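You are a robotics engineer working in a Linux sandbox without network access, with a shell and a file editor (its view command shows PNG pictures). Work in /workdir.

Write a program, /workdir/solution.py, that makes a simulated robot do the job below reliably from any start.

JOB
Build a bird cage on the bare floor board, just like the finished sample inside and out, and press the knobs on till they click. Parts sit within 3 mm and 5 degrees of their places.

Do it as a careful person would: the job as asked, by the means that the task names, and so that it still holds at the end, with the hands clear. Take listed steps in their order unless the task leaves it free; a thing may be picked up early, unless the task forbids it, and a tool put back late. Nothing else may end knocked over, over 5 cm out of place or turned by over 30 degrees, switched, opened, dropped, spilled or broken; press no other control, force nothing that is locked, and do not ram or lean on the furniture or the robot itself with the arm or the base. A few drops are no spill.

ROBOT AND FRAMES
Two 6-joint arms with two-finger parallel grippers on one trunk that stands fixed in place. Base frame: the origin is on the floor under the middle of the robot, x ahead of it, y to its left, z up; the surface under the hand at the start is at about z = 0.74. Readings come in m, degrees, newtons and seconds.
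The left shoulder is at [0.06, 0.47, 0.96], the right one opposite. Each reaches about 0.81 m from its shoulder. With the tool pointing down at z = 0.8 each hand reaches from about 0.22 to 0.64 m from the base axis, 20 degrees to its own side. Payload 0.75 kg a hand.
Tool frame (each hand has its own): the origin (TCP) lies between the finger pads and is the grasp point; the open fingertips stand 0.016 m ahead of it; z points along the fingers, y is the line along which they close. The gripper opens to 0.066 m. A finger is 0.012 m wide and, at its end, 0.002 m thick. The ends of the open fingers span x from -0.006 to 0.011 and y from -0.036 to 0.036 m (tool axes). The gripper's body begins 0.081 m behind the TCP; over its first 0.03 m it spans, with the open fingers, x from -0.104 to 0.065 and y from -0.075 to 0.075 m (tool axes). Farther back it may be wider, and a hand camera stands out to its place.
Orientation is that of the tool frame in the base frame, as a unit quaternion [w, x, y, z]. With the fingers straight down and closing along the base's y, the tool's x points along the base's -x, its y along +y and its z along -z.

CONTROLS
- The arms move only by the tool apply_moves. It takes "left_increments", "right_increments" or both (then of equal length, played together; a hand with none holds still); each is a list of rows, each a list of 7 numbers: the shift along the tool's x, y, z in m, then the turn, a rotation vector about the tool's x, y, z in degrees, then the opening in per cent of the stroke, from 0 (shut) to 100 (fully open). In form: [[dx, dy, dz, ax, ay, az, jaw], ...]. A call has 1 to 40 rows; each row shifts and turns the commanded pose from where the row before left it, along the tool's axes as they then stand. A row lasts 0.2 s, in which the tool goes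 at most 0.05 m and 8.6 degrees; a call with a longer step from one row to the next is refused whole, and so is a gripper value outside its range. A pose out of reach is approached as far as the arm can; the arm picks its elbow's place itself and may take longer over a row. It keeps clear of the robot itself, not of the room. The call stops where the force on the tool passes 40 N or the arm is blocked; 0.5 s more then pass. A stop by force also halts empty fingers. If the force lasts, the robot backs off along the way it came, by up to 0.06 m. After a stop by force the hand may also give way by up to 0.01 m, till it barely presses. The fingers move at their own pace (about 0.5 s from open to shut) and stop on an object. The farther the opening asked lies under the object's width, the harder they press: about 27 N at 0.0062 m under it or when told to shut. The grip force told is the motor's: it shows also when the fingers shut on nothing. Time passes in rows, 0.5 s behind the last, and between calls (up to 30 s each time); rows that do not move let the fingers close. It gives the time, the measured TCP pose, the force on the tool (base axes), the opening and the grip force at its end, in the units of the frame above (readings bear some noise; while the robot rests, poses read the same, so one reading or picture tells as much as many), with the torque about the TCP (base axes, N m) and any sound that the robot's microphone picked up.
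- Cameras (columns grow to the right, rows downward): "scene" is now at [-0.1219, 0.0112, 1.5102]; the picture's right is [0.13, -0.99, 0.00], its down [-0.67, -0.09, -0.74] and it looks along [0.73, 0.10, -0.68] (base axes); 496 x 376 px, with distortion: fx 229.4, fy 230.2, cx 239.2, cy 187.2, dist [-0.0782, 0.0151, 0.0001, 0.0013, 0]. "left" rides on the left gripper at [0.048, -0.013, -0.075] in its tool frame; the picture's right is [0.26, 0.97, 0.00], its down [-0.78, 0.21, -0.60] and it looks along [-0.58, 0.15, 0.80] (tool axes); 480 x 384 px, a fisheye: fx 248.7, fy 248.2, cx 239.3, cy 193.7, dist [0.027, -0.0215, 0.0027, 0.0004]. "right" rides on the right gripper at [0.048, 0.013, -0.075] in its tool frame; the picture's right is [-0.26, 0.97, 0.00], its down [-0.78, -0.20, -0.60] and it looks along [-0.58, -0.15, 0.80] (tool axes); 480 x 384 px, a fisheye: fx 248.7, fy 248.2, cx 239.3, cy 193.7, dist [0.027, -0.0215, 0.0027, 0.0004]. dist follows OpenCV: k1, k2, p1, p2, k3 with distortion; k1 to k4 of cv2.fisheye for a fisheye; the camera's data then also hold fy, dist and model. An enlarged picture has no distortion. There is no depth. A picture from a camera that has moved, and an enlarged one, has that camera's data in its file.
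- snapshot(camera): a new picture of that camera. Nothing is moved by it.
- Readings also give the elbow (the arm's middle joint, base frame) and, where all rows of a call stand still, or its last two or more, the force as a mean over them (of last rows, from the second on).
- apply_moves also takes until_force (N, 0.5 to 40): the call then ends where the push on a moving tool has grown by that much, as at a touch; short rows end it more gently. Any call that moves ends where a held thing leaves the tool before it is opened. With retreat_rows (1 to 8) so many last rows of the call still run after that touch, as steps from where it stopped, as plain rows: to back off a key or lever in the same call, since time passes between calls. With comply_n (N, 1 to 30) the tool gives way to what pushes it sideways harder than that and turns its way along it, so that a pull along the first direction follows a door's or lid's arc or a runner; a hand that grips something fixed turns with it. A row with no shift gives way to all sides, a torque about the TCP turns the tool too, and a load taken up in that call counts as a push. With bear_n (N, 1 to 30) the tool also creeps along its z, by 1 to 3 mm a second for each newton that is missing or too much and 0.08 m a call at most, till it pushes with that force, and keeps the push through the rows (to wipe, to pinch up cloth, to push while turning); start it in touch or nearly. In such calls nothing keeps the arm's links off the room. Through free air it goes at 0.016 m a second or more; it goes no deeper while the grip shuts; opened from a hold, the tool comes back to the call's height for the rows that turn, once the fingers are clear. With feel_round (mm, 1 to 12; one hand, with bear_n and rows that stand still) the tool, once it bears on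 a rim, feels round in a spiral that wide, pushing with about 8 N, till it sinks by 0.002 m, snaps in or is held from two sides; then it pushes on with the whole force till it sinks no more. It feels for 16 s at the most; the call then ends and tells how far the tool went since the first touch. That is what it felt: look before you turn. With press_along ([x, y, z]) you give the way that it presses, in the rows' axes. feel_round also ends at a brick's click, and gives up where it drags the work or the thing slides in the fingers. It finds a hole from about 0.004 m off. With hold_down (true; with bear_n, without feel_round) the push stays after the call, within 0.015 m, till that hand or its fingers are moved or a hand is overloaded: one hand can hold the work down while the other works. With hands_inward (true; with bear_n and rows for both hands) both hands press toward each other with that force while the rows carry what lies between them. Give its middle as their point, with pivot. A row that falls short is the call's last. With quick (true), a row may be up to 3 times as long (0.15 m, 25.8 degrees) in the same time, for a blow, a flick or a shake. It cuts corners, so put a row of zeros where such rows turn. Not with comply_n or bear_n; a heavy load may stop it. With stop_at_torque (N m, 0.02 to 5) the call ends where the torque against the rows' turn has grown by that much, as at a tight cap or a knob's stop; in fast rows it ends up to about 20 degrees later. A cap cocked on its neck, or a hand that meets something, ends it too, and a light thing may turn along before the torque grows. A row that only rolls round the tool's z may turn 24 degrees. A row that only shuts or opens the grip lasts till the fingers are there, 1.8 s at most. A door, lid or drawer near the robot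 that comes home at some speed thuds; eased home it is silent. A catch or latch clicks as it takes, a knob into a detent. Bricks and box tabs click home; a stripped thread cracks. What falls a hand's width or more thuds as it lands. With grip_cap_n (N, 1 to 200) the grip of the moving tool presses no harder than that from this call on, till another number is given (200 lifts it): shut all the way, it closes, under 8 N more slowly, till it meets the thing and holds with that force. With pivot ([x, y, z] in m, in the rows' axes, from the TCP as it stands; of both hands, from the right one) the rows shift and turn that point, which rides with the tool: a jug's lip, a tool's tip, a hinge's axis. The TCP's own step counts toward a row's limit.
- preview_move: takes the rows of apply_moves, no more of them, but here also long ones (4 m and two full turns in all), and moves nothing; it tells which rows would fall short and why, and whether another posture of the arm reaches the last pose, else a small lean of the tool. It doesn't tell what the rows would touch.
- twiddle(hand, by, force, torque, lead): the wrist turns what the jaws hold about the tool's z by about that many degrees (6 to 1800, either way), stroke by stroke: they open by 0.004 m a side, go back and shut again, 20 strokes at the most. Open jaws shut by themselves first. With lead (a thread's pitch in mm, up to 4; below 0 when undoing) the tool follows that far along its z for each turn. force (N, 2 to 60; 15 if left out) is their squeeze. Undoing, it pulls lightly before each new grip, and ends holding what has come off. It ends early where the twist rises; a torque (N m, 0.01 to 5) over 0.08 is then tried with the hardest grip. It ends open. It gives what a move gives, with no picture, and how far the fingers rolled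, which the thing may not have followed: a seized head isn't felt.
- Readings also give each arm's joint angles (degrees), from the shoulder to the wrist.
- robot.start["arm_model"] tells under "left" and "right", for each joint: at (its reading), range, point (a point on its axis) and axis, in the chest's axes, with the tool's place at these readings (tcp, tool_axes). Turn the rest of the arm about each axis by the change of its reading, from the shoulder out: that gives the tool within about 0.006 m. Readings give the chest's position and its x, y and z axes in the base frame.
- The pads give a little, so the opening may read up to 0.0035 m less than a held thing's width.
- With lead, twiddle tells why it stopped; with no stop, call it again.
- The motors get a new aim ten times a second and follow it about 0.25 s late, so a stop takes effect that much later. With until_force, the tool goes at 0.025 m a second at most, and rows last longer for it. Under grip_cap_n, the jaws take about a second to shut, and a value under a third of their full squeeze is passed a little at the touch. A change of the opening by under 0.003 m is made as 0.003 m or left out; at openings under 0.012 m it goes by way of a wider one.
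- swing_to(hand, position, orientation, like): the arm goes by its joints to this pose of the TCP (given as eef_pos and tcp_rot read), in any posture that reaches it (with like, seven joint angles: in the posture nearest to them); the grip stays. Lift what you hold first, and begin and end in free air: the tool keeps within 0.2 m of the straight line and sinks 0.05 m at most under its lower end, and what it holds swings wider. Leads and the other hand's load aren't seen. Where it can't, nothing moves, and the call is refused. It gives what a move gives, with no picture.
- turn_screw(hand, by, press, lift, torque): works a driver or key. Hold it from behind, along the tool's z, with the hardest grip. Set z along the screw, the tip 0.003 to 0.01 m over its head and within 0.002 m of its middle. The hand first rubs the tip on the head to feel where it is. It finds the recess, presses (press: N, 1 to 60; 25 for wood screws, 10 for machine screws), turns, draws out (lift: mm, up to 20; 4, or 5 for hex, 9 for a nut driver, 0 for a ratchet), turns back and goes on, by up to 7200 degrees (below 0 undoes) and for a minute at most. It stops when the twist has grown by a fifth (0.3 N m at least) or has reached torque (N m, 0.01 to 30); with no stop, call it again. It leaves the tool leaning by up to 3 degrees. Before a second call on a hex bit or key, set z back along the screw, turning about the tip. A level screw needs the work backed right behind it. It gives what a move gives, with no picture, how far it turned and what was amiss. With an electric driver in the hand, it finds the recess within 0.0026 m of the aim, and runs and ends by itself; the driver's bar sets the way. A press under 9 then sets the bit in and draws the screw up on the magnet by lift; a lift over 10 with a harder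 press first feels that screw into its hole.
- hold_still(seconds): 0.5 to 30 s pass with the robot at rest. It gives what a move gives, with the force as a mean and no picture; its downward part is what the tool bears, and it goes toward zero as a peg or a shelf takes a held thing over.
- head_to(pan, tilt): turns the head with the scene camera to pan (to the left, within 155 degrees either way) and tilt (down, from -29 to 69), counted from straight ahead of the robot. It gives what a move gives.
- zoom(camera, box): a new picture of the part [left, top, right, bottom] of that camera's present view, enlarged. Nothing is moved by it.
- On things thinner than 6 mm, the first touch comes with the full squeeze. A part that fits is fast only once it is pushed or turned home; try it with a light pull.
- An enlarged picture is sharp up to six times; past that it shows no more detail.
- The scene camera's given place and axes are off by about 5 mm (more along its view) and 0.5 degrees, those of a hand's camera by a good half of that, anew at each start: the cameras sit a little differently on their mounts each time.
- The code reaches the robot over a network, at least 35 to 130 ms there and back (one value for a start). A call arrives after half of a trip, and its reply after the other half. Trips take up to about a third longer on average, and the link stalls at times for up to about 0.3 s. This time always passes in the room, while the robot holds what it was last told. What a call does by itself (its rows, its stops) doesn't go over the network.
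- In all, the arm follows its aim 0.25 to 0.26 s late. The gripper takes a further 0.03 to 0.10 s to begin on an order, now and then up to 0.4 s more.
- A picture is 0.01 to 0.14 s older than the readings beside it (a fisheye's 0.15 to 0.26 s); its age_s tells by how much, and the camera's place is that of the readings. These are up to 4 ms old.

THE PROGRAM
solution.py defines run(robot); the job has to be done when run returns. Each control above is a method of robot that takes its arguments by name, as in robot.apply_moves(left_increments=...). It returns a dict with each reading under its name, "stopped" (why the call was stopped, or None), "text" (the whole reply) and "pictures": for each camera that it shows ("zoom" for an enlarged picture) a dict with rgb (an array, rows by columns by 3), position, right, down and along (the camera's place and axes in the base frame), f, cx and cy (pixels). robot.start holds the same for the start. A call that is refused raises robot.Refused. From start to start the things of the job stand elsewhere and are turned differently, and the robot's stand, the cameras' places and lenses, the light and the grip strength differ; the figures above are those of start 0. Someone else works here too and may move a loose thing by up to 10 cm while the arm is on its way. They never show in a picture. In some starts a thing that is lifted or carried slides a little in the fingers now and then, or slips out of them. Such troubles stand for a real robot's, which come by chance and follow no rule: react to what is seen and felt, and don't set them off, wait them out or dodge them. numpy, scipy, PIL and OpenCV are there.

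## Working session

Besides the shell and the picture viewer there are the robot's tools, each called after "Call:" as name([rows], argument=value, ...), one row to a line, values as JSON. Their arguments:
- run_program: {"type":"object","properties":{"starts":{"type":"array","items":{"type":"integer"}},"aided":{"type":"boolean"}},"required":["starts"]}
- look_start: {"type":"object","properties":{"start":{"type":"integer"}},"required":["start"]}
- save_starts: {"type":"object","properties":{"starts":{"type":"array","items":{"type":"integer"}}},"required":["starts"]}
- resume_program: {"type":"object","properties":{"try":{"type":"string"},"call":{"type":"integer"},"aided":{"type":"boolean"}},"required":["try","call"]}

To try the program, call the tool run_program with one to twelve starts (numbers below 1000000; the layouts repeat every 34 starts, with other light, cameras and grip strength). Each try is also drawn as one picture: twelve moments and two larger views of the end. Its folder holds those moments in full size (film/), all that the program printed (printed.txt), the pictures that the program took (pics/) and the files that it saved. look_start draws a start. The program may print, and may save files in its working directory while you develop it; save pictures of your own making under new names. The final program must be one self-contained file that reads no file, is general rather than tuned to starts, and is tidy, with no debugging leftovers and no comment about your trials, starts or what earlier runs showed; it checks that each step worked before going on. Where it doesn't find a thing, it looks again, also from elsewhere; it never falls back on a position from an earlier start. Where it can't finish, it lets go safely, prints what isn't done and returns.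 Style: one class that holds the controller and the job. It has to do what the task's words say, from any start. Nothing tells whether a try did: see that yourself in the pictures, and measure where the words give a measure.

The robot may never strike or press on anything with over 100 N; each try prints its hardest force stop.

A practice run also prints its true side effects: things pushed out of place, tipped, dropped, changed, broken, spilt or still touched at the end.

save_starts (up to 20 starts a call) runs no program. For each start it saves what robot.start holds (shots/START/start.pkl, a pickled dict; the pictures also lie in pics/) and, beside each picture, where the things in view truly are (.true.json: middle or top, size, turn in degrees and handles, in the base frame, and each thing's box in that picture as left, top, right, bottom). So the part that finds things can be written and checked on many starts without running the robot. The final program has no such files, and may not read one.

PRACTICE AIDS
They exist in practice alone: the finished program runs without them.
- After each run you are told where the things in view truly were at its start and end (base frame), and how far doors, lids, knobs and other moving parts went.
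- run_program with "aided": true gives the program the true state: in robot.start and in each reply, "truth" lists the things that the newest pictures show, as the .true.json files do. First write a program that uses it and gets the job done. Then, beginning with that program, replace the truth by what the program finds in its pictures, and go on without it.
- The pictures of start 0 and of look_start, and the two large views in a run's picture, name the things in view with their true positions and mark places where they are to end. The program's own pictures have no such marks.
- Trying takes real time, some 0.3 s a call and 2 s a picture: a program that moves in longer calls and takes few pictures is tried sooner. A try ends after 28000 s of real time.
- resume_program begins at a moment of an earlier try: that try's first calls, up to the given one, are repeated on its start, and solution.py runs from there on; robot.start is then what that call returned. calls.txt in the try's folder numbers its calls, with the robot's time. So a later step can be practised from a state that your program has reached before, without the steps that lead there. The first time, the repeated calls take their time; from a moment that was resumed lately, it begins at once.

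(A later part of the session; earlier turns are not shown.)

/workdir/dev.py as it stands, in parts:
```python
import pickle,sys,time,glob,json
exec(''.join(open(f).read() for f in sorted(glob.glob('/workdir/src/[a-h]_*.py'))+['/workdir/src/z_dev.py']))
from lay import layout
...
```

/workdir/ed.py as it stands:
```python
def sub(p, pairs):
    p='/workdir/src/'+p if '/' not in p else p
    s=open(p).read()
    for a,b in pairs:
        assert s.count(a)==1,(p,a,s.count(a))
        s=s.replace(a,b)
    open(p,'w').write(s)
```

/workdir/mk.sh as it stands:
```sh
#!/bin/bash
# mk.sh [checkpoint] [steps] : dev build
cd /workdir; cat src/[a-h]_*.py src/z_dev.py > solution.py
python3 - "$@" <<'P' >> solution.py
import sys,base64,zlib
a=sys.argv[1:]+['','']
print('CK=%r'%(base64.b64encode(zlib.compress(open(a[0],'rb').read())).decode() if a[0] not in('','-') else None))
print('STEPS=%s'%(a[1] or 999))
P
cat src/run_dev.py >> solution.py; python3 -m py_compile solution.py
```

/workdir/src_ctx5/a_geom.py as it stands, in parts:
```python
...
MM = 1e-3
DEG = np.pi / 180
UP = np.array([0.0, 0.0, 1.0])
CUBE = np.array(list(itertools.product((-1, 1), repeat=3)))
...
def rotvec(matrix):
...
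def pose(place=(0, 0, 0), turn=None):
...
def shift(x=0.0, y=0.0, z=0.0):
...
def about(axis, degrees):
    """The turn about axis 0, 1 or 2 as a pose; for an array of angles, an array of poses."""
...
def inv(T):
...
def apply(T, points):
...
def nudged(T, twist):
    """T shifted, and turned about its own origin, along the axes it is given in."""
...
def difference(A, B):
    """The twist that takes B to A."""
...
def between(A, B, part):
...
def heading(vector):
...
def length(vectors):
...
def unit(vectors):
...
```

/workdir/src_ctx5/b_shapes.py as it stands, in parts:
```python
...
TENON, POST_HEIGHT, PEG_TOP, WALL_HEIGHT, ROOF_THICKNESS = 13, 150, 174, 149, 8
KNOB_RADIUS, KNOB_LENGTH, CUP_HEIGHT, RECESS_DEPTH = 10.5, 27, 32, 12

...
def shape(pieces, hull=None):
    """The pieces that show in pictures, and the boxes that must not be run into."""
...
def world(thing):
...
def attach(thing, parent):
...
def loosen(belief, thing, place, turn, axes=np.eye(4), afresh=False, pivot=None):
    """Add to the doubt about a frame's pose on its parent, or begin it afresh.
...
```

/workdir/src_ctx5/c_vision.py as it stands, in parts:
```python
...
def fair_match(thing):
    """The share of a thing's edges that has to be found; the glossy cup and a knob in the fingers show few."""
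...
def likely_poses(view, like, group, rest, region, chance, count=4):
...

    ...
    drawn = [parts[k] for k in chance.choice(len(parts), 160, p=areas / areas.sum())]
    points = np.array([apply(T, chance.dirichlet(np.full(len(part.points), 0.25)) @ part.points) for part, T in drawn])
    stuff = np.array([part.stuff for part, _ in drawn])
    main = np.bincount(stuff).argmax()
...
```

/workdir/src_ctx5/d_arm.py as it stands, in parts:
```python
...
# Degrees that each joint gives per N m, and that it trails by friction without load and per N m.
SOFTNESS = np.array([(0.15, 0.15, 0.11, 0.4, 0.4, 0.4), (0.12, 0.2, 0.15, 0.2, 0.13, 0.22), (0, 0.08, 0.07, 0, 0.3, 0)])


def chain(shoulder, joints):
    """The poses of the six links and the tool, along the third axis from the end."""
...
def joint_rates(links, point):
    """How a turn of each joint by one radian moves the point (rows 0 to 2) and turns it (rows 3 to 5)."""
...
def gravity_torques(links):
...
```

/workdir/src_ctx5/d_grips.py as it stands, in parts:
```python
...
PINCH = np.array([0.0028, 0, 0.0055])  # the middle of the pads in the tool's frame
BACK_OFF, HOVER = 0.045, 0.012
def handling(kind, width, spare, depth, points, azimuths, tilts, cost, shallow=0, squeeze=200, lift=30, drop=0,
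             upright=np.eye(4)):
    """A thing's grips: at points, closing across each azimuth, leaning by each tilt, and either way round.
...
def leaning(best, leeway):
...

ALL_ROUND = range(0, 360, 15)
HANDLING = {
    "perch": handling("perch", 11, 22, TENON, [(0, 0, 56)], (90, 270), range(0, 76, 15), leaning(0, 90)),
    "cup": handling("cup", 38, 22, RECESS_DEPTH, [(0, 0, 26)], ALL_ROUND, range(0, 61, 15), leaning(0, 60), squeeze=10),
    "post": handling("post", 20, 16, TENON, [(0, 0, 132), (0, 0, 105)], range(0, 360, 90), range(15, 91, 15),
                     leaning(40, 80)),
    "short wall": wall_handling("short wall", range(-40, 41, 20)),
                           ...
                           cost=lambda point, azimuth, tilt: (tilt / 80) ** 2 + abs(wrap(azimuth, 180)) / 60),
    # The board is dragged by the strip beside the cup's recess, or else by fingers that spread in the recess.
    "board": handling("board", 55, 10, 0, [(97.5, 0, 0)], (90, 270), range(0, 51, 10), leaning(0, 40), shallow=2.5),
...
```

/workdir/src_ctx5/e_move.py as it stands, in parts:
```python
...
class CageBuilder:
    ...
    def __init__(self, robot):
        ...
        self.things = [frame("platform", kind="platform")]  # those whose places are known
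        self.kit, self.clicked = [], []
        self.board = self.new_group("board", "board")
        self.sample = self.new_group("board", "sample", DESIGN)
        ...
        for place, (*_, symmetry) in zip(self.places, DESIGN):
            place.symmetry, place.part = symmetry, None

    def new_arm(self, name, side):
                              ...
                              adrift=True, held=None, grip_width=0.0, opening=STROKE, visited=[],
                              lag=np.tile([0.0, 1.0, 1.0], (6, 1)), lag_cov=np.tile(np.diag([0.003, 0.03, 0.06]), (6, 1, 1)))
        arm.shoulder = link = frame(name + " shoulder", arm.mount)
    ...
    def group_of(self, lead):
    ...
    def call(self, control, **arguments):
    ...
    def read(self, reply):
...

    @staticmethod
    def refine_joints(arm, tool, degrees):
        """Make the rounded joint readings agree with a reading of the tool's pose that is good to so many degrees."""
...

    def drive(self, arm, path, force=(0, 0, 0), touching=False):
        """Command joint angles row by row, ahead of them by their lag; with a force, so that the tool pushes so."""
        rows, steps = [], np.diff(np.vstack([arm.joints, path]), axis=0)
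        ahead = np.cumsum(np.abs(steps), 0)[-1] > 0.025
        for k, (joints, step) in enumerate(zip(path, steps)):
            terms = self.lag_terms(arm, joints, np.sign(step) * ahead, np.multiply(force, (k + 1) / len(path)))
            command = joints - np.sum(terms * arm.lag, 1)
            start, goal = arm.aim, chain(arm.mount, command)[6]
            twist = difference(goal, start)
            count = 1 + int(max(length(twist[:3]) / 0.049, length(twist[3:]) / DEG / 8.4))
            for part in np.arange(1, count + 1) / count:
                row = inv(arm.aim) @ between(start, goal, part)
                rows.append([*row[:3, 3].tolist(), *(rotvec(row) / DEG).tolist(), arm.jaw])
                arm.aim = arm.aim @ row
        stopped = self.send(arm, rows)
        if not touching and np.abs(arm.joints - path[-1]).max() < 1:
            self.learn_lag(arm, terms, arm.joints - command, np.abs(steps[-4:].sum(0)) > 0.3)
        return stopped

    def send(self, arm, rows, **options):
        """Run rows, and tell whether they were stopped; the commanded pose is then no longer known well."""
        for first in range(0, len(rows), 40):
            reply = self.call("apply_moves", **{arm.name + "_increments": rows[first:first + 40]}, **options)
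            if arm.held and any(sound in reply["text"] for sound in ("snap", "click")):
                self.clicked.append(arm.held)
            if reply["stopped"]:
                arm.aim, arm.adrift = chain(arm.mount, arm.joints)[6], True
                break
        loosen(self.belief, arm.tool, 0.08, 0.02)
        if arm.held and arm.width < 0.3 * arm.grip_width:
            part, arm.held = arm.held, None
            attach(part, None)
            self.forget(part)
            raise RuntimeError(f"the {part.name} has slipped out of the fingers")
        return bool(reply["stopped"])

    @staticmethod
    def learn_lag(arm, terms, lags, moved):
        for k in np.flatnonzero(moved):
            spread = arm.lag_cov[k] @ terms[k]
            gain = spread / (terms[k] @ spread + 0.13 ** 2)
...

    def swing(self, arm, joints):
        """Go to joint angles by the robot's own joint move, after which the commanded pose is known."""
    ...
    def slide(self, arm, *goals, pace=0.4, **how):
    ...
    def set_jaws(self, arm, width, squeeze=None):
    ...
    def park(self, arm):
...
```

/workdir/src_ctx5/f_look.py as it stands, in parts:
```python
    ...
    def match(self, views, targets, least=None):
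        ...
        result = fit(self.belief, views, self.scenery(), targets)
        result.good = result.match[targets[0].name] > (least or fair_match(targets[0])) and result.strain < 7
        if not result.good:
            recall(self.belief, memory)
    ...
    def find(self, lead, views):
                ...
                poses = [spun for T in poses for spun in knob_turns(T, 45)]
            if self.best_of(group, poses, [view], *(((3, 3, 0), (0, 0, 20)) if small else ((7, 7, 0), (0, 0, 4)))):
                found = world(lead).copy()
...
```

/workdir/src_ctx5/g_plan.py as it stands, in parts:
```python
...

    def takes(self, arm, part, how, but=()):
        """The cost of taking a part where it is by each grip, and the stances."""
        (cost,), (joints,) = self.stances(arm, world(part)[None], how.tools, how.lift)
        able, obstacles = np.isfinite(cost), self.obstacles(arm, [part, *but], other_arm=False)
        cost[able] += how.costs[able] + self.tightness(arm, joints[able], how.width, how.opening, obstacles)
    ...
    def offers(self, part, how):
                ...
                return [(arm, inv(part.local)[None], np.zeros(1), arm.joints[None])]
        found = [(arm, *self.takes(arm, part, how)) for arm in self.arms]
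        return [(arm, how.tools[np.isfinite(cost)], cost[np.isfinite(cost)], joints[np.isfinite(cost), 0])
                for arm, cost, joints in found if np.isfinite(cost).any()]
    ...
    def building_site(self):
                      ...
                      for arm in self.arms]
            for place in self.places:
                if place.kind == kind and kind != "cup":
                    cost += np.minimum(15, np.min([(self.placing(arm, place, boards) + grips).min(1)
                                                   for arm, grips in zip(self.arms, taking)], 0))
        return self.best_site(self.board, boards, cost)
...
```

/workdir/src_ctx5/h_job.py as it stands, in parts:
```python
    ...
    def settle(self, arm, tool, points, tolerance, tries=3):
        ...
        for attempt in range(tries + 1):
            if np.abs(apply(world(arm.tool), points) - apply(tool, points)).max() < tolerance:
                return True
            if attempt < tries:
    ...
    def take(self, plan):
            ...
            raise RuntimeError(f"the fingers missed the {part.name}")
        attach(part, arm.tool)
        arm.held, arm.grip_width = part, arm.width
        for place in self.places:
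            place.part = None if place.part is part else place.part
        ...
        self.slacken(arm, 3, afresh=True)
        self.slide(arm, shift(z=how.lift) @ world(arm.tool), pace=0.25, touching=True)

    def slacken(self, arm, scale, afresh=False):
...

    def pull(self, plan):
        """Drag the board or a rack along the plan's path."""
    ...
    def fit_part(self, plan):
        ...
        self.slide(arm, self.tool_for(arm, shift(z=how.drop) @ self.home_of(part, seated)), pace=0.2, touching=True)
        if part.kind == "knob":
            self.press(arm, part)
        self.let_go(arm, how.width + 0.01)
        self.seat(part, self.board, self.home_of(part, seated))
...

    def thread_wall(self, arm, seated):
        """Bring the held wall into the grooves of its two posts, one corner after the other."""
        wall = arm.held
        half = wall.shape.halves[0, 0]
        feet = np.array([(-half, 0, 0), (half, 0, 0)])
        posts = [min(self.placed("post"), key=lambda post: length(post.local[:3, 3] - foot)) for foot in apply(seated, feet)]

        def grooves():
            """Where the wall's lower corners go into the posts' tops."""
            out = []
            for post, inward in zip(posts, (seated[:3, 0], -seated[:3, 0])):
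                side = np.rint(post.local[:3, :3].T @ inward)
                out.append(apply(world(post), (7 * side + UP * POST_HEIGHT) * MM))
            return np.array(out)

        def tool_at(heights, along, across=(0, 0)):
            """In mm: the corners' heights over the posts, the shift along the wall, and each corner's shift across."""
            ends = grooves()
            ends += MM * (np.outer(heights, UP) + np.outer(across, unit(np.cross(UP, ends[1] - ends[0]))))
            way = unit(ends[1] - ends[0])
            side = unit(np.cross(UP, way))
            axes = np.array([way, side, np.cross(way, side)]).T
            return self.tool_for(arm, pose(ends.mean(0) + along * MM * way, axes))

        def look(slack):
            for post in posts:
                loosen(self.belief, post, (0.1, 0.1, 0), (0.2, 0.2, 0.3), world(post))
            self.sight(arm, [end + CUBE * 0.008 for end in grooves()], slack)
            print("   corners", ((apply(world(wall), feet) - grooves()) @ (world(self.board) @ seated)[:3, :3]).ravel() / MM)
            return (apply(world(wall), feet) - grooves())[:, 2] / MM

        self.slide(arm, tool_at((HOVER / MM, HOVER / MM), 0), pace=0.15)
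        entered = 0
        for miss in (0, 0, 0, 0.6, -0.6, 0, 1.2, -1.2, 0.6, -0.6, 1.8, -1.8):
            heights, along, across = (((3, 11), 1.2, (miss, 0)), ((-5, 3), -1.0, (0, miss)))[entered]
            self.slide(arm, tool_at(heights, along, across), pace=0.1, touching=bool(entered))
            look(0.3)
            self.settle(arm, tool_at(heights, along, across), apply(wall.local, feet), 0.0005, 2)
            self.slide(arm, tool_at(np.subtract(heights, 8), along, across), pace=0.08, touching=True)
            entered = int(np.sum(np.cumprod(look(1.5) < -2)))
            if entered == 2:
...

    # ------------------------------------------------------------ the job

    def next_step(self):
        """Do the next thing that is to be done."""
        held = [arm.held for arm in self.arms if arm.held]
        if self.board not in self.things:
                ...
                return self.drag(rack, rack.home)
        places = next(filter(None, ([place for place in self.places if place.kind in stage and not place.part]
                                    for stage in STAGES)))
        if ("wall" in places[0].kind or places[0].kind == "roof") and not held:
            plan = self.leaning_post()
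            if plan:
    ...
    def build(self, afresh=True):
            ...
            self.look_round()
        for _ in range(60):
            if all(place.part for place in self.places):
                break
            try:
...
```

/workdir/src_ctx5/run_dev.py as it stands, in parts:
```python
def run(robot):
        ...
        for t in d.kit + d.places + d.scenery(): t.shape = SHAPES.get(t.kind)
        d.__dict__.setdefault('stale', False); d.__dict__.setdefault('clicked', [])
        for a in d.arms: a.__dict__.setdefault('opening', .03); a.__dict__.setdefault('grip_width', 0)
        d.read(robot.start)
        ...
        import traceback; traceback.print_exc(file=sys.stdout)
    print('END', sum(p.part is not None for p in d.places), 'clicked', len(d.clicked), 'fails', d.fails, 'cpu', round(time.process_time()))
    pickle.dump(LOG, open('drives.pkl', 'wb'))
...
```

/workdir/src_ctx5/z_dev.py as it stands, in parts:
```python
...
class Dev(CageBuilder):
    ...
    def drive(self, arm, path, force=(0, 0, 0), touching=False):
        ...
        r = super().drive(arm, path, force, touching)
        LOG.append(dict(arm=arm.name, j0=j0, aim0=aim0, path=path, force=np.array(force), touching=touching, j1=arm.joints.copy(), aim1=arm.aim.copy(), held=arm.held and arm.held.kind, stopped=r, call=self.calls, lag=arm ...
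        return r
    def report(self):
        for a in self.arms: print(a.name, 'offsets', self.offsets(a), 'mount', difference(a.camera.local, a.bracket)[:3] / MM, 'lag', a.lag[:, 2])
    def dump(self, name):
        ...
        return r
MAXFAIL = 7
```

View /workdir/m.png

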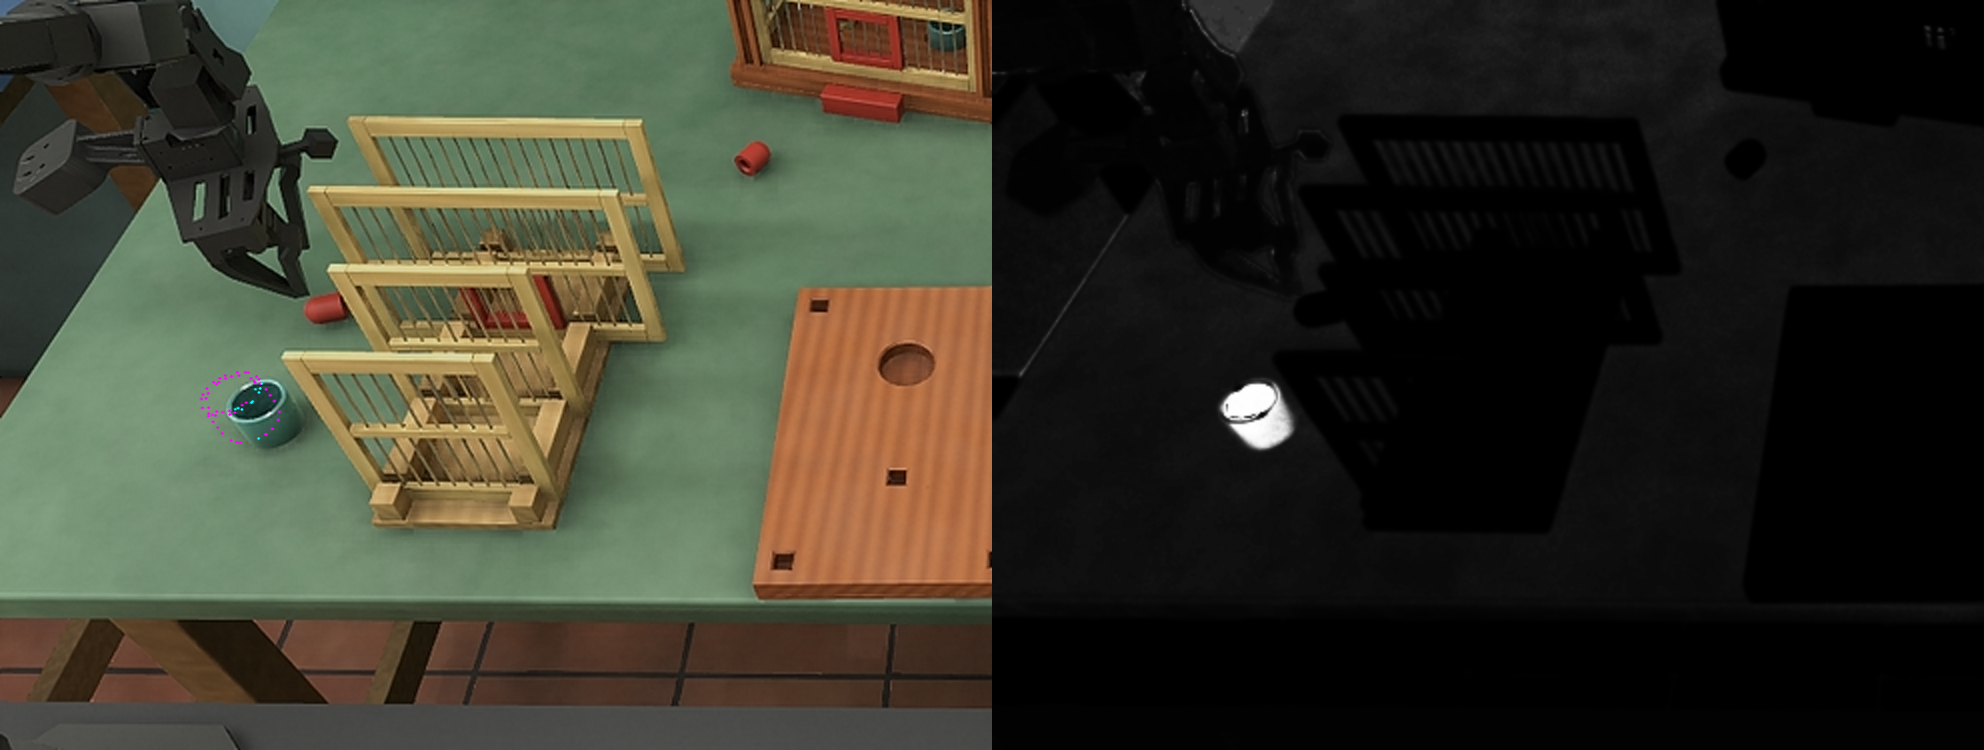

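```bash
cd /workdir && cat > e1.py <<'P'
from ed import sub
sub('c_vision.py',[('''    points = np.array([apply(T, chance.dirichlet(np.full(len(part.points), 0.25)) @ part.points) for part, T in drawn])
''','''    points = np.array([apply(T, chance.dirichlet(np.full(len(part.points), 2 / len(part.points))) @ part.points)
                       for part, T in drawn])
''')])
sub('d_arm.py',[('''SOFTNESS = np.array([(0.15, 0.15, 0.11, 0.4, 0.4, 0.4), (0.12, 0.2, 0.15, 0.2, 0.13, 0.22), (0, 0.08, 0.07, 0, 0.3, 0)])
''','''SOFTNESS = np.array([(0.15, 0.15, 0.11, 0.4, 0.4, 0.4), (0.15, 0.2, 0.16, 0.2, 0.13, 0.23), (0, 0.08, 0.07, 0, 0.3, 0)])
LEAST_TURNS = (0.04, 0.07, 0.12, 0.1, 0.1, 0.12)  # a joint asked to turn by less is better left at rest
''')])
s=open('src/e_move.py').read()
a=s.index('    @staticmethod\n    def lag_terms'); b=s.index('    def swing(')
s=s[:a]+'''    def drive(self, arm, path, force=(0, 0, 0), touching=False):
        """Command joint angles row by row, ahead of them by their lag; with a force, so that the tool pushes so."""
        rows, steps = [], np.diff(np.vstack([arm.joints, path]), axis=0)
        for k, (joints, direction) in enumerate(zip(path, np.sign(steps) * (np.abs(steps).sum(0) > LEAST_TURNS))):
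            links = chain(arm.mount, joints)
            rates = joint_rates(links, links[6, :3, 3])
            torques = gravity_torques(links) - (k + 1) / len(path) * np.dot(force, rates[:3])
            band = SOFTNESS[1] + SOFTNESS[2] * np.abs(torques)
            command = joints - SOFTNESS[0] * torques + direction * band * arm.friction
            start, goal = arm.aim, nudged(chain(arm.mount, command)[6], -arm.drift)
            twist = difference(goal, start)
            count = 1 + int(max(length(twist[:3]) / 0.049, length(twist[3:]) / DEG / 8.4))
            for part in np.arange(1, count + 1) / count:
                row = inv(arm.aim) @ between(start, goal, part)
                rows.append([*row[:3, 3].tolist(), *(rotvec(row) / DEG).tolist(), arm.jaw])
                arm.aim = arm.aim @ row
        stopped = self.send(arm, rows)
        errors = (arm.joints - path[-1]) * np.abs(direction)
        if not touching and not stopped and np.abs(errors).max() < 2:
            most = np.repeat([2 * MM, 0.45 * DEG], 3)
            arm.drift += (0.1 if self.parked(arm) else 0.27) * np.clip(rates @ errors * DEG, -most, most)
            arm.friction = np.clip(arm.friction - 0.03 * np.clip(errors, -0.45, 0.45) * direction / band, 0.6, 1.6)
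        return stopped

    def send(self, arm, rows, **options):
        """Run rows, and tell whether they were stopped; the commanded pose is then no longer known well."""
        for first in range(0, len(rows), 40):
            reply = self.call("apply_moves", **{arm.name + "_increments": rows[first:first + 40]}, **options)
            self.clicks += any(sound in reply["text"].partition("heard")[2] for sound in ("snap", "click"))
            if reply["stopped"]:
                arm.aim, arm.adrift = chain(arm.mount, arm.joints)[6], True
                break
        loosen(self.belief, arm.tool, 0.08, 0.02)
        if arm.held and (arm.width < 0.3 * arm.grip_width or "left the tool" in str(reply["stopped"])):
            part, arm.held = arm.held, None
            attach(part, None)
            self.forget(part)
            raise RuntimeError(f"the {part.name} has slipped out of the fingers")
        return bool(reply["stopped"])

'''+s[b:]
open('src/e_move.py','w').write(s)
sub('e_move.py',[('''                              lag=np.tile([0.0, 1.0, 1.0], (6, 1)), lag_cov=np.tile(np.diag([0.003, 0.03, 0.06]), (6, 1, 1)))''','''                              drift=np.zeros(6), friction=np.ones(6))'''),
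('''        self.kit, self.clicked = [], []
''','''        self.kit, self.clicks = [], 0
'''),
('''            place.symmetry, place.part = symmetry, None
''','''            place.symmetry, place.part, place.fast, place.tries = symmetry, None, place.kind != "knob", 0
''')])
sub('f_look.py',[('''        result.good = result.match[targets[0].name] > (least or fair_match(targets[0])) and result.strain < 7
''','''        result.good = (result.match[targets[0].name] > (least or fair_match(targets[0]))
                       and result.strain < (12 if result.overall > 0.7 else 7))
'''),('(((3, 3, 0), (0, 0, 20)) if small','(((4, 4, 0), (0, 0, 20)) if small')])
sub('d_grips.py',[('''ALL_ROUND = range(0, 360, 15)
''','''def knob_pressing():
    """The ways to set the fingertips' lower corners on the top of a knob."""
    how = handling("knob", 6, 0, 0, [(0, 0, KNOB_LENGTH)], ALL_ROUND, range(8, 70, 10), leaning(15, 40), lift=5)
    for tool in how.tools:
        tips = apply(tool, np.array([(-1.2, 0, 16.1), (7.6, 0, 16.1)]) * MM)
        tool[:3, 3] += UP * (KNOB_LENGTH - 0.5) * MM - tips[tips[:, 2].argmin()]
    return how


ALL_ROUND = range(0, 360, 15)
'''),('''    # The board is dragged''','''    "pressed knob": knob_pressing(),
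    # The board is dragged''')])
s=open('src/h_job.py').read()
a=s.index('    def thread_wall('); b=s.index('    # ------------------------------------------------------------ the job')
s=s[:a]+'''    def thread_wall(self, arm, seated):
        """Bring the held wall into the grooves of its two posts, one corner after the other, and stand it level."""
        wall = arm.held
        half = wall.shape.halves[0, 0]
        feet = np.array([(-half, 0, 0), (half, 0, 0)])
        posts = [min(self.placed("post"), key=lambda post: length(post.local[:3, 3] - foot)) for foot in apply(seated, feet)]
        sides = [np.rint(post.local[:3, :3].T @ inward) for post, inward in zip(posts, (seated[:3, 0], -seated[:3, 0]))]

        def grooves():
            """The ends of the grooves' floors at the posts' tops, in the frame of the wall's place."""
            return np.array([apply(inv(seated) @ post.local, (GROOVE_FLOOR * side + UP * POST_HEIGHT) * MM)
                             for post, side in zip(posts, sides)])

        def tool_at(heights, along=0.0, across=(0, 0)):
            """In mm: the corners' heights over the posts, the shift along the wall, and each corner's shift across."""
            ends = mouths + MM * np.c_[(0, 0), across, heights]
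            way = unit(ends[1] - ends[0])
            side = unit(np.cross(UP, way))
            axes = np.array([way, side, np.cross(way, side)]).T
            return self.tool_for(arm, world(self.board) @ seated @ pose(ends.mean(0) + along * MM * way, axes))

        def look(slack, sway):
            """How far each corner stands clear of its groove's floor, aside from its middle, and above it (mm)."""
            for post in posts:
                loosen(self.belief, post, (0.1, 0.1, 0), (sway, sway, 0.3), world(post))
            self.sight(arm, [end + CUBE * 0.008 for end in apply(world(self.board) @ seated, grooves())], slack)
            offs = (apply(inv(world(self.board) @ seated) @ world(wall), feet) - grooves()) * [(1, 1, 1), (-1, 1, 1)] / MM
            print("   corners", offs.ravel(), "posts", (grooves() - mouths)[:, :2].ravel() / MM)
            return offs

        mouths, entered = grooves(), 0
        self.slide(arm, tool_at((HOVER / MM, HOVER / MM)), pace=0.15)
        for miss in (0, 0, 0, 0, 0.6, -0.6, 0, 1.2, -1.2, 0.6, -0.6, 0, 0):
            heights, along, across = (((3, 11), 1.3, (miss, 0)), ((-5, 3), -0.9, (0, miss)))[entered]
            self.slide(arm, tool_at(heights, along, across), pace=0.1, touching=bool(entered))
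            look(0.3, 0.3)
            mouths[entered:] = grooves()[entered:]
            self.settle(arm, tool_at(heights, along, across), apply(wall.local, feet[[entered]]), 0.0006, 4)
            self.slide(arm, tool_at(np.subtract(heights, 8), along, across), pace=0.08, touching=True)
            entered = int(np.sum(np.cumprod(look(1.5, 0.6)[:, 2] < -2)))
            if entered == 2:
                self.slide(arm, tool_at((-18, -18)), pace=0.1, touching=True)
                offs = look(1.5, 0.6)
                # A corner that has missed its groove runs down the post's face and pushes the posts apart.
                if offs[:, 0].sum() < 3.2 and np.abs(offs[:, 1]).max() < 2.2 and offs[:, 2].max() < -10:
                    return
                self.slide(arm, tool_at((6, 6)), pace=0.15, touching=True)
                entered = 0
        raise RuntimeError(f"the {wall.name} doesn't go into its grooves")

    def placed(self, kind):
        return [place.part for place in self.places if place.kind == kind and place.part]

    def press(self, place):
        """Push on a knob with the fingertips, harder each time, until it is heard to click."""
        knob, how, clicks = place.part, HANDLING["pressed knob"], self.clicks
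        place.tries += 1
        plan = self.plan(knob, how, self.offers(knob, how), world(knob)[None], how.lift)
        if not np.isfinite(plan.cost):
            raise RuntimeError(f"no hand gets at the {knob.name} to press it")
        arm = plan.arm
        self.approach(plan)
        self.confirm(knob)
        top = world(knob) @ plan.grip
        self.slide(arm, shift(z=0.004) @ top)
        self.settle(arm, shift(z=0.003) @ top, [PINCH], 0.0008)
        self.slide(arm, shift(z=-0.001) @ top, pace=0.08, touching=True)
        for force in (22, 29, 36):
            if self.clicks > clicks or self.slide(arm, shift(z=-0.003) @ top, pace=0.02, force=-force * UP, touching=True):
                break
            print("   press", force, difference(world(arm.tool), top)[:3] / MM, self.last[arm.name + "_force"])
        place.fast = self.clicks > clicks
        self.slide(arm, shift(z=0.006) @ top, pace=0.05, touching=True)
        self.let_go(arm, how.opening)

    def lean_of(self, place):
        """The upright pose of the post in this place, and how far its peg is seen to stand off from there."""
        post = place.part
        upright = min(self.goals(place, world(self.board)), key=lambda T: length(difference(T, world(post))[3:]))
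        around = apply(upright, (CUBE * (20, 20, 50) + UP * (POST_HEIGHT - 20)) * MM)
        views = self.views_of(around, self.group_of(self.board))
        if not self.best_of([post], [upright], views, 0.3, (0.6, 0.6, 2), 0.74):
            leans = [upright @ about(2, way) @ shift(x=0.01) @ about(1, angle) @ shift(x=-0.01) @ about(2, -way)
                     for angle in (0, 3, 6, 9, 13) for way in np.linspace(0, 360, 2 * angle + 1, endpoint=False)]
            if not self.best_of([post], leans, views, 0.5, (1.2, 1.2, 2)):
                self.seat(post, self.board, upright)
        return upright, apply(inv(upright) @ world(post), UP * PEG_TOP * MM)[:2]

    def leaning_post(self):
        """A plan to take a post that has jammed askew by its peg and stand it up; None if all stand upright."""
        for arm in self.arms:
            self.park(arm)
        self.confirm(self.board)
        leans = [(place.part, *self.lean_of(place)) for place in self.places if place.kind == "post"]
        print("   leans", np.array([lean[2] for lean in leans]).ravel() / MM)
        post, upright, off = max(leans, key=lambda lean: length(lean[2]))
        if length(off) < 0.0025:
            return None
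        loosen(self.belief, post, 0.3, (0.7, 0.7, 1), world(post))
        how = handling("post", 8, 20, 0, [(0, 0, PEG_TOP - 8)], heading(off) + np.array((-90, -60, 60, 90, 120, -120)),
                       range(0, 76, 15), leaning(20, 80), lift=5)
        plan = self.plan(post, how, self.offers(post, how), upright[None], how.lift)
        if not np.isfinite(plan.cost):
            raise RuntimeError(f"the {post.name} leans, and no hand gets at it")
        return plan

    def straighten(self, plan):
        arm, post = plan.arm, plan.part
        self.reach(plan)
        self.set_jaws(arm, 0)
        self.slide(arm, plan.goal @ inv(world(post)) @ world(arm.tool), pace=0.12, touching=True)
        self.seat(post, self.board, plan.goal)
        self.let_go(arm, plan.how.opening)

'''+s[b:]
open('src/h_job.py','w').write(s)
sub('h_job.py',[('''            if np.abs(apply(world(arm.tool), points) - apply(tool, points)).max() < tolerance:
''','''            if np.abs((apply(world(arm.tool), points) - apply(tool, points)) * (1, 1, 0.5)).max() < tolerance:
'''),
('''        if part.kind == "knob":
            self.press(arm, part)
''',''),
('''        """Do the next thing that is to be done."""
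''','''        """Do the next thing that is to be done."""
'''),
('''        places = next(filter''','''        for place in self.places:
            if place.part and not place.fast and place.tries < 3 and not held:
                return self.press(place)
        places = next(filter'''),
('''            if all(place.part for place in self.places):
''','''            if all(place.part and (place.fast or place.tries >= 3) for place in self.places):
'''),
('''        self.slide(arm, shift(z=how.lift) @ world(arm.tool), pace=0.25, touching=True)
''','''        self.slide(arm, shift(z=lift) @ world(arm.tool), pace=0.25, touching=True)
'''),
('''        attach(part, arm.tool)
        arm.held, arm.grip_width = part, arm.width
''','''        lift = self.lift_of(part, how)
        attach(part, arm.tool)
        arm.held, arm.grip_width = part, arm.width
'''),
('range(60)','range(70)'),
])
sub('g_plan.py',[('''    def takes(self, arm, part, how, but=()):
        """The cost of taking a part where it is by each grip, and the stances."""
        (cost,), (joints,) = self.stances(arm, world(part)[None], how.tools, how.lift)
''','''    def lift_of(self, part, how):
        return max(how.lift, how.depth + HOVER) if part.parent is self.board and how.depth else how.lift

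    def takes(self, arm, part, how, but=()):
        """The cost of taking a part where it is by each grip, and the stances."""
        (cost,), (joints,) = self.stances(arm, world(part)[None], how.tools, self.lift_of(part, how))
'''),
('''        found = [(arm, *self.takes(arm, part, how)) for arm in self.arms]
''','''        found = [(arm, *self.takes(arm, part, how)) for arm in self.arms if not arm.held]
''')])
sub('b_shapes.py',[('''KNOB_RADIUS, KNOB_LENGTH, CUP_HEIGHT, RECESS_DEPTH = 10.5, 27, 32, 12''','''KNOB_RADIUS, KNOB_LENGTH, CUP_HEIGHT, RECESS_DEPTH, GROOVE_FLOOR = 10.5, 27, 32, 12, 5.6''')])
sub('z_dev.py',[("lag=arm.lag.copy()","lag=(arm.drift.copy(), arm.friction.copy())"),("'lag', a.lag[:, 2]","a.friction"),('MAXFAIL = 7','MAXFAIL = 14'),
("    def pull(self, plan)","    def press(self, place): print(f'== @{self.calls} press {place.part.name}'); super().press(place)\n    def pull(self, plan)")])
sub('run_dev.py',[("len(d.clicked)","d.clicks"),("; d.__dict__.setdefault('clicked', [])",""),("a.__dict__.setdefault('opening', .03); a.__dict__.setdefault('grip_width', 0)","a.__dict__.setdefault('drift', np.zeros(6)); a.__dict__.setdefault('friction', np.ones(6))")])
P
python3 e1.py; cat t_sim.py
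```

```text
"kinematic stand-in for the robot: tests planning on all layouts"
from dev import *
import multiprocessing as mp, traceback, contextlib
EDGE={s:0.25 for s in range(34)}
class Sim(CageBuilder):
    rows=0
    def start(self,s):
        T=truth_things(s)
        for lead in [t for t in self.kit if t.parent is None]:
            n=lead.name
            if n=='sample': put(lead,flat(.82,world(T['board'])[1,3]+.03,.76,-102))
            else: put(lead,world(T[f'knob{int(n[-1])-1}' if n.startswith('knob') else n]))
        self.things+=self.kit
        st=self.robot.start['pictures']['scene'];self.head=self.new_camera('scene',st)
        self.edge=np.poly1d([0,json.load(open('edges.json'))[str(s)]])
        for a in self.arms: self.set(a,self.parking(a));a.adrift=False;a.visited=[0]*4
    def set(self,a,j):
        a.joints=np.array(j,float)
        for seat,link,axis,angle in zip(a.seats,LINKS,JOINT_AXES,a.joints): seat.local=link@about(axis,angle)
    def drive(self,a,path,force=None,touching=False):
        self.rows+=len(path)+3;self.set(a,path[-1]);return False
    def swing(self,a,j): self.set(a,j)
    def set_jaws(self,a,width,squeeze=None):
        self.rows+=6;a.jaw=100*width/STROKE;a.width=width if width>0 else self.expect
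        for f,side in zip(a.fingers,(1,-1)): f.local=shift(0,side*a.width/2)
    def reach(self,plan): self.expect=plan.how.width;super().reach(plan)
    def review(self): pass
    def search(self): pass
    def gather(self): pass
    def views_of(self,*a,**k): return []
    def best_of(self,*a,**k): return 1
    def leaning_post(self):
        for a in self.arms: self.park(a)
    def confirm(self,*a,**k): pass
    def sight(self,*a,**k): pass
    def press(self,*a,**k): pass
    def inspect(self,*a,**k): pass
    def take(self,plan):
        self.log.append(f'{short(plan.part.name).split("/")[0].replace(" wall","").replace(" ","")}{plan.arm.name[0].upper()}{plan.cost:.1f}');super().take(plan)
    def lay_aside(self,plan): self.log.append('>');super().lay_aside(plan)
    def pull(self,plan): self.log.append(f'PULL-{plan.part.kind.split()[0]}{plan.arm.name[0].upper()}{plan.cost:.1f}');super().pull(plan)
    def go_to_see(self,*a,**k):
        r=super().go_to_see(*a,**k)
        if not r: self.log.append('noview')
        return r
    def recover(self,*a,**k):
        self.fails+=1
        if self.fails>3: raise KeyboardInterrupt
        super().recover(*a,**k)
def study(s):
    d=offline(s,Sim);d.start(s);d.log=[];d.fails=0;t=time.time();out=io.StringIO()
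    try:
        with contextlib.redirect_stdout(out): d.build(False)
    except KeyboardInterrupt: pass
    except Exception: d.log.append(traceback.format_exc())
    B=world(d.board);d.robot=None;pickle.dump(d.__dict__,open(f'v/sim{s}.pkl','wb'))
    tr=[l for l in out.getvalue().splitlines() if not l.startswith(' ')]
    return f'{s:2d} {sum(p.part is not None for p in d.places)} ({B[0,3]:.2f},{B[1,3]:.2f},{heading(B[:,0]):.0f}) {time.time()-t:.0f}s sim {d.rows/5:.0f}s '+' '.join(d.log)+' | '+'; '.join(dict.fromkeys(tr))
if __name__=='__main__':
    S=[int(a) for a in sys.argv[1:]] or range(34)
    with mp.Pool(2) as p:
        for l in p.imap(study,S): print(l,flush=True)
```

```bash
cd /workdir && cat > e2.py <<'P'
from ed import sub
sub('h_job.py',[('''        leans = [(place.part, *self.lean_of(place)) for place in self.places if place.kind == "post"]
        print("   leans", np.array([lean[2] for lean in leans]).ravel() / MM)
        post, upright, off = max(leans, key=lambda lean: length(lean[2]))
        if length(off) < 0.0025:
            return None
        loosen(self.belief, post, 0.3, (0.7, 0.7, 1), world(post))
        how = handling("post", 8, 20, 0, [(0, 0, PEG_TOP - 8)], heading(off) + np.array((-90, -60, 60, 90, 120, -120)),
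                       range(0, 76, 15), leaning(20, 80), lift=5)
        plan = self.plan(post, how, self.offers(post, how), upright[None], how.lift)
        if not np.isfinite(plan.cost):
            raise RuntimeError(f"the {post.name} leans, and no hand gets at it")
        return plan
''','''        leans = [(place, *self.lean_of(place)) for place in self.places if place.kind == "post"]
        print("   leans", np.array([lean[2] for lean in leans]).ravel() / MM)
        for place, upright, off in sorted(leans, key=lambda lean: (lean[0].tries, -length(lean[2]))):
            if length(off) > 0.0025 and place.tries < 4:
                how = handling("post", 8, 20, 0, [(0, 0, PEG_TOP - 8)], heading(off) + np.array((-120, -90, -60, 60, 90, 120)),
                               range(0, 76, 15), leaning(20, 80), lift=5)
                plan = self.plan(place.part, how, self.offers(place.part, how), upright[None], how.lift)
                if np.isfinite(plan.cost):
                    place.tries += 1
                    loosen(self.belief, place.part, 0.3, (0.7, 0.7, 1), upright)
                    return plan
        return None
'''),
('''        if ("wall" in places[0].kind or places[0].kind == "roof") and not held:
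''','''        if "wall" in places[0].kind or places[0].kind == "roof":
''')])
s=open('t_sim.py').read()
s=s.replace("    def press(self,*a,**k): pass\n","    last={'left_force':0,'right_force':0}\n").replace("self.rows+=len(path)+3;","self.clicks+=bool(np.any(force));self.rows+=len(path)+3;")
open('t_sim.py','w').write(s)
P
python3 e2.py; python3 t_sim.py 8 10 && ./mk.sh
```

```text
 8 15 (0.38,0.02,0) 31s sim 780s > knob3L2.1 > knob1L2.6 PULL-boardR2.5 cupR2.4 post2R1.1 post4R0.2 noview post5R0.1 noview post3R0.2 perch1R0.2 noview short2L0.1 short1L0.9 long4L0.1 door3L1.5 roofR0.4 knob3L2.4 knob1L2.5 knob4R2.9 knob2R3.0 | 
10 15 (0.44,0.07,90) 34s sim 861s > knob3R2.4 PULL-boardR16.1 PULL-boardL15.4 PULL-boardL0.1 cupR4.2 post2L3.5 post3R0.3 noview post5R1.0 perch1R0.8 post4R0.1 short2L0.1 door3L1.0 short1L1.6 PULL-wallL0.0 long4L0.8 roofR1.3 knob2R2.5 knob3R2.5 knob4L3.2 knob1L3.2 | 
```

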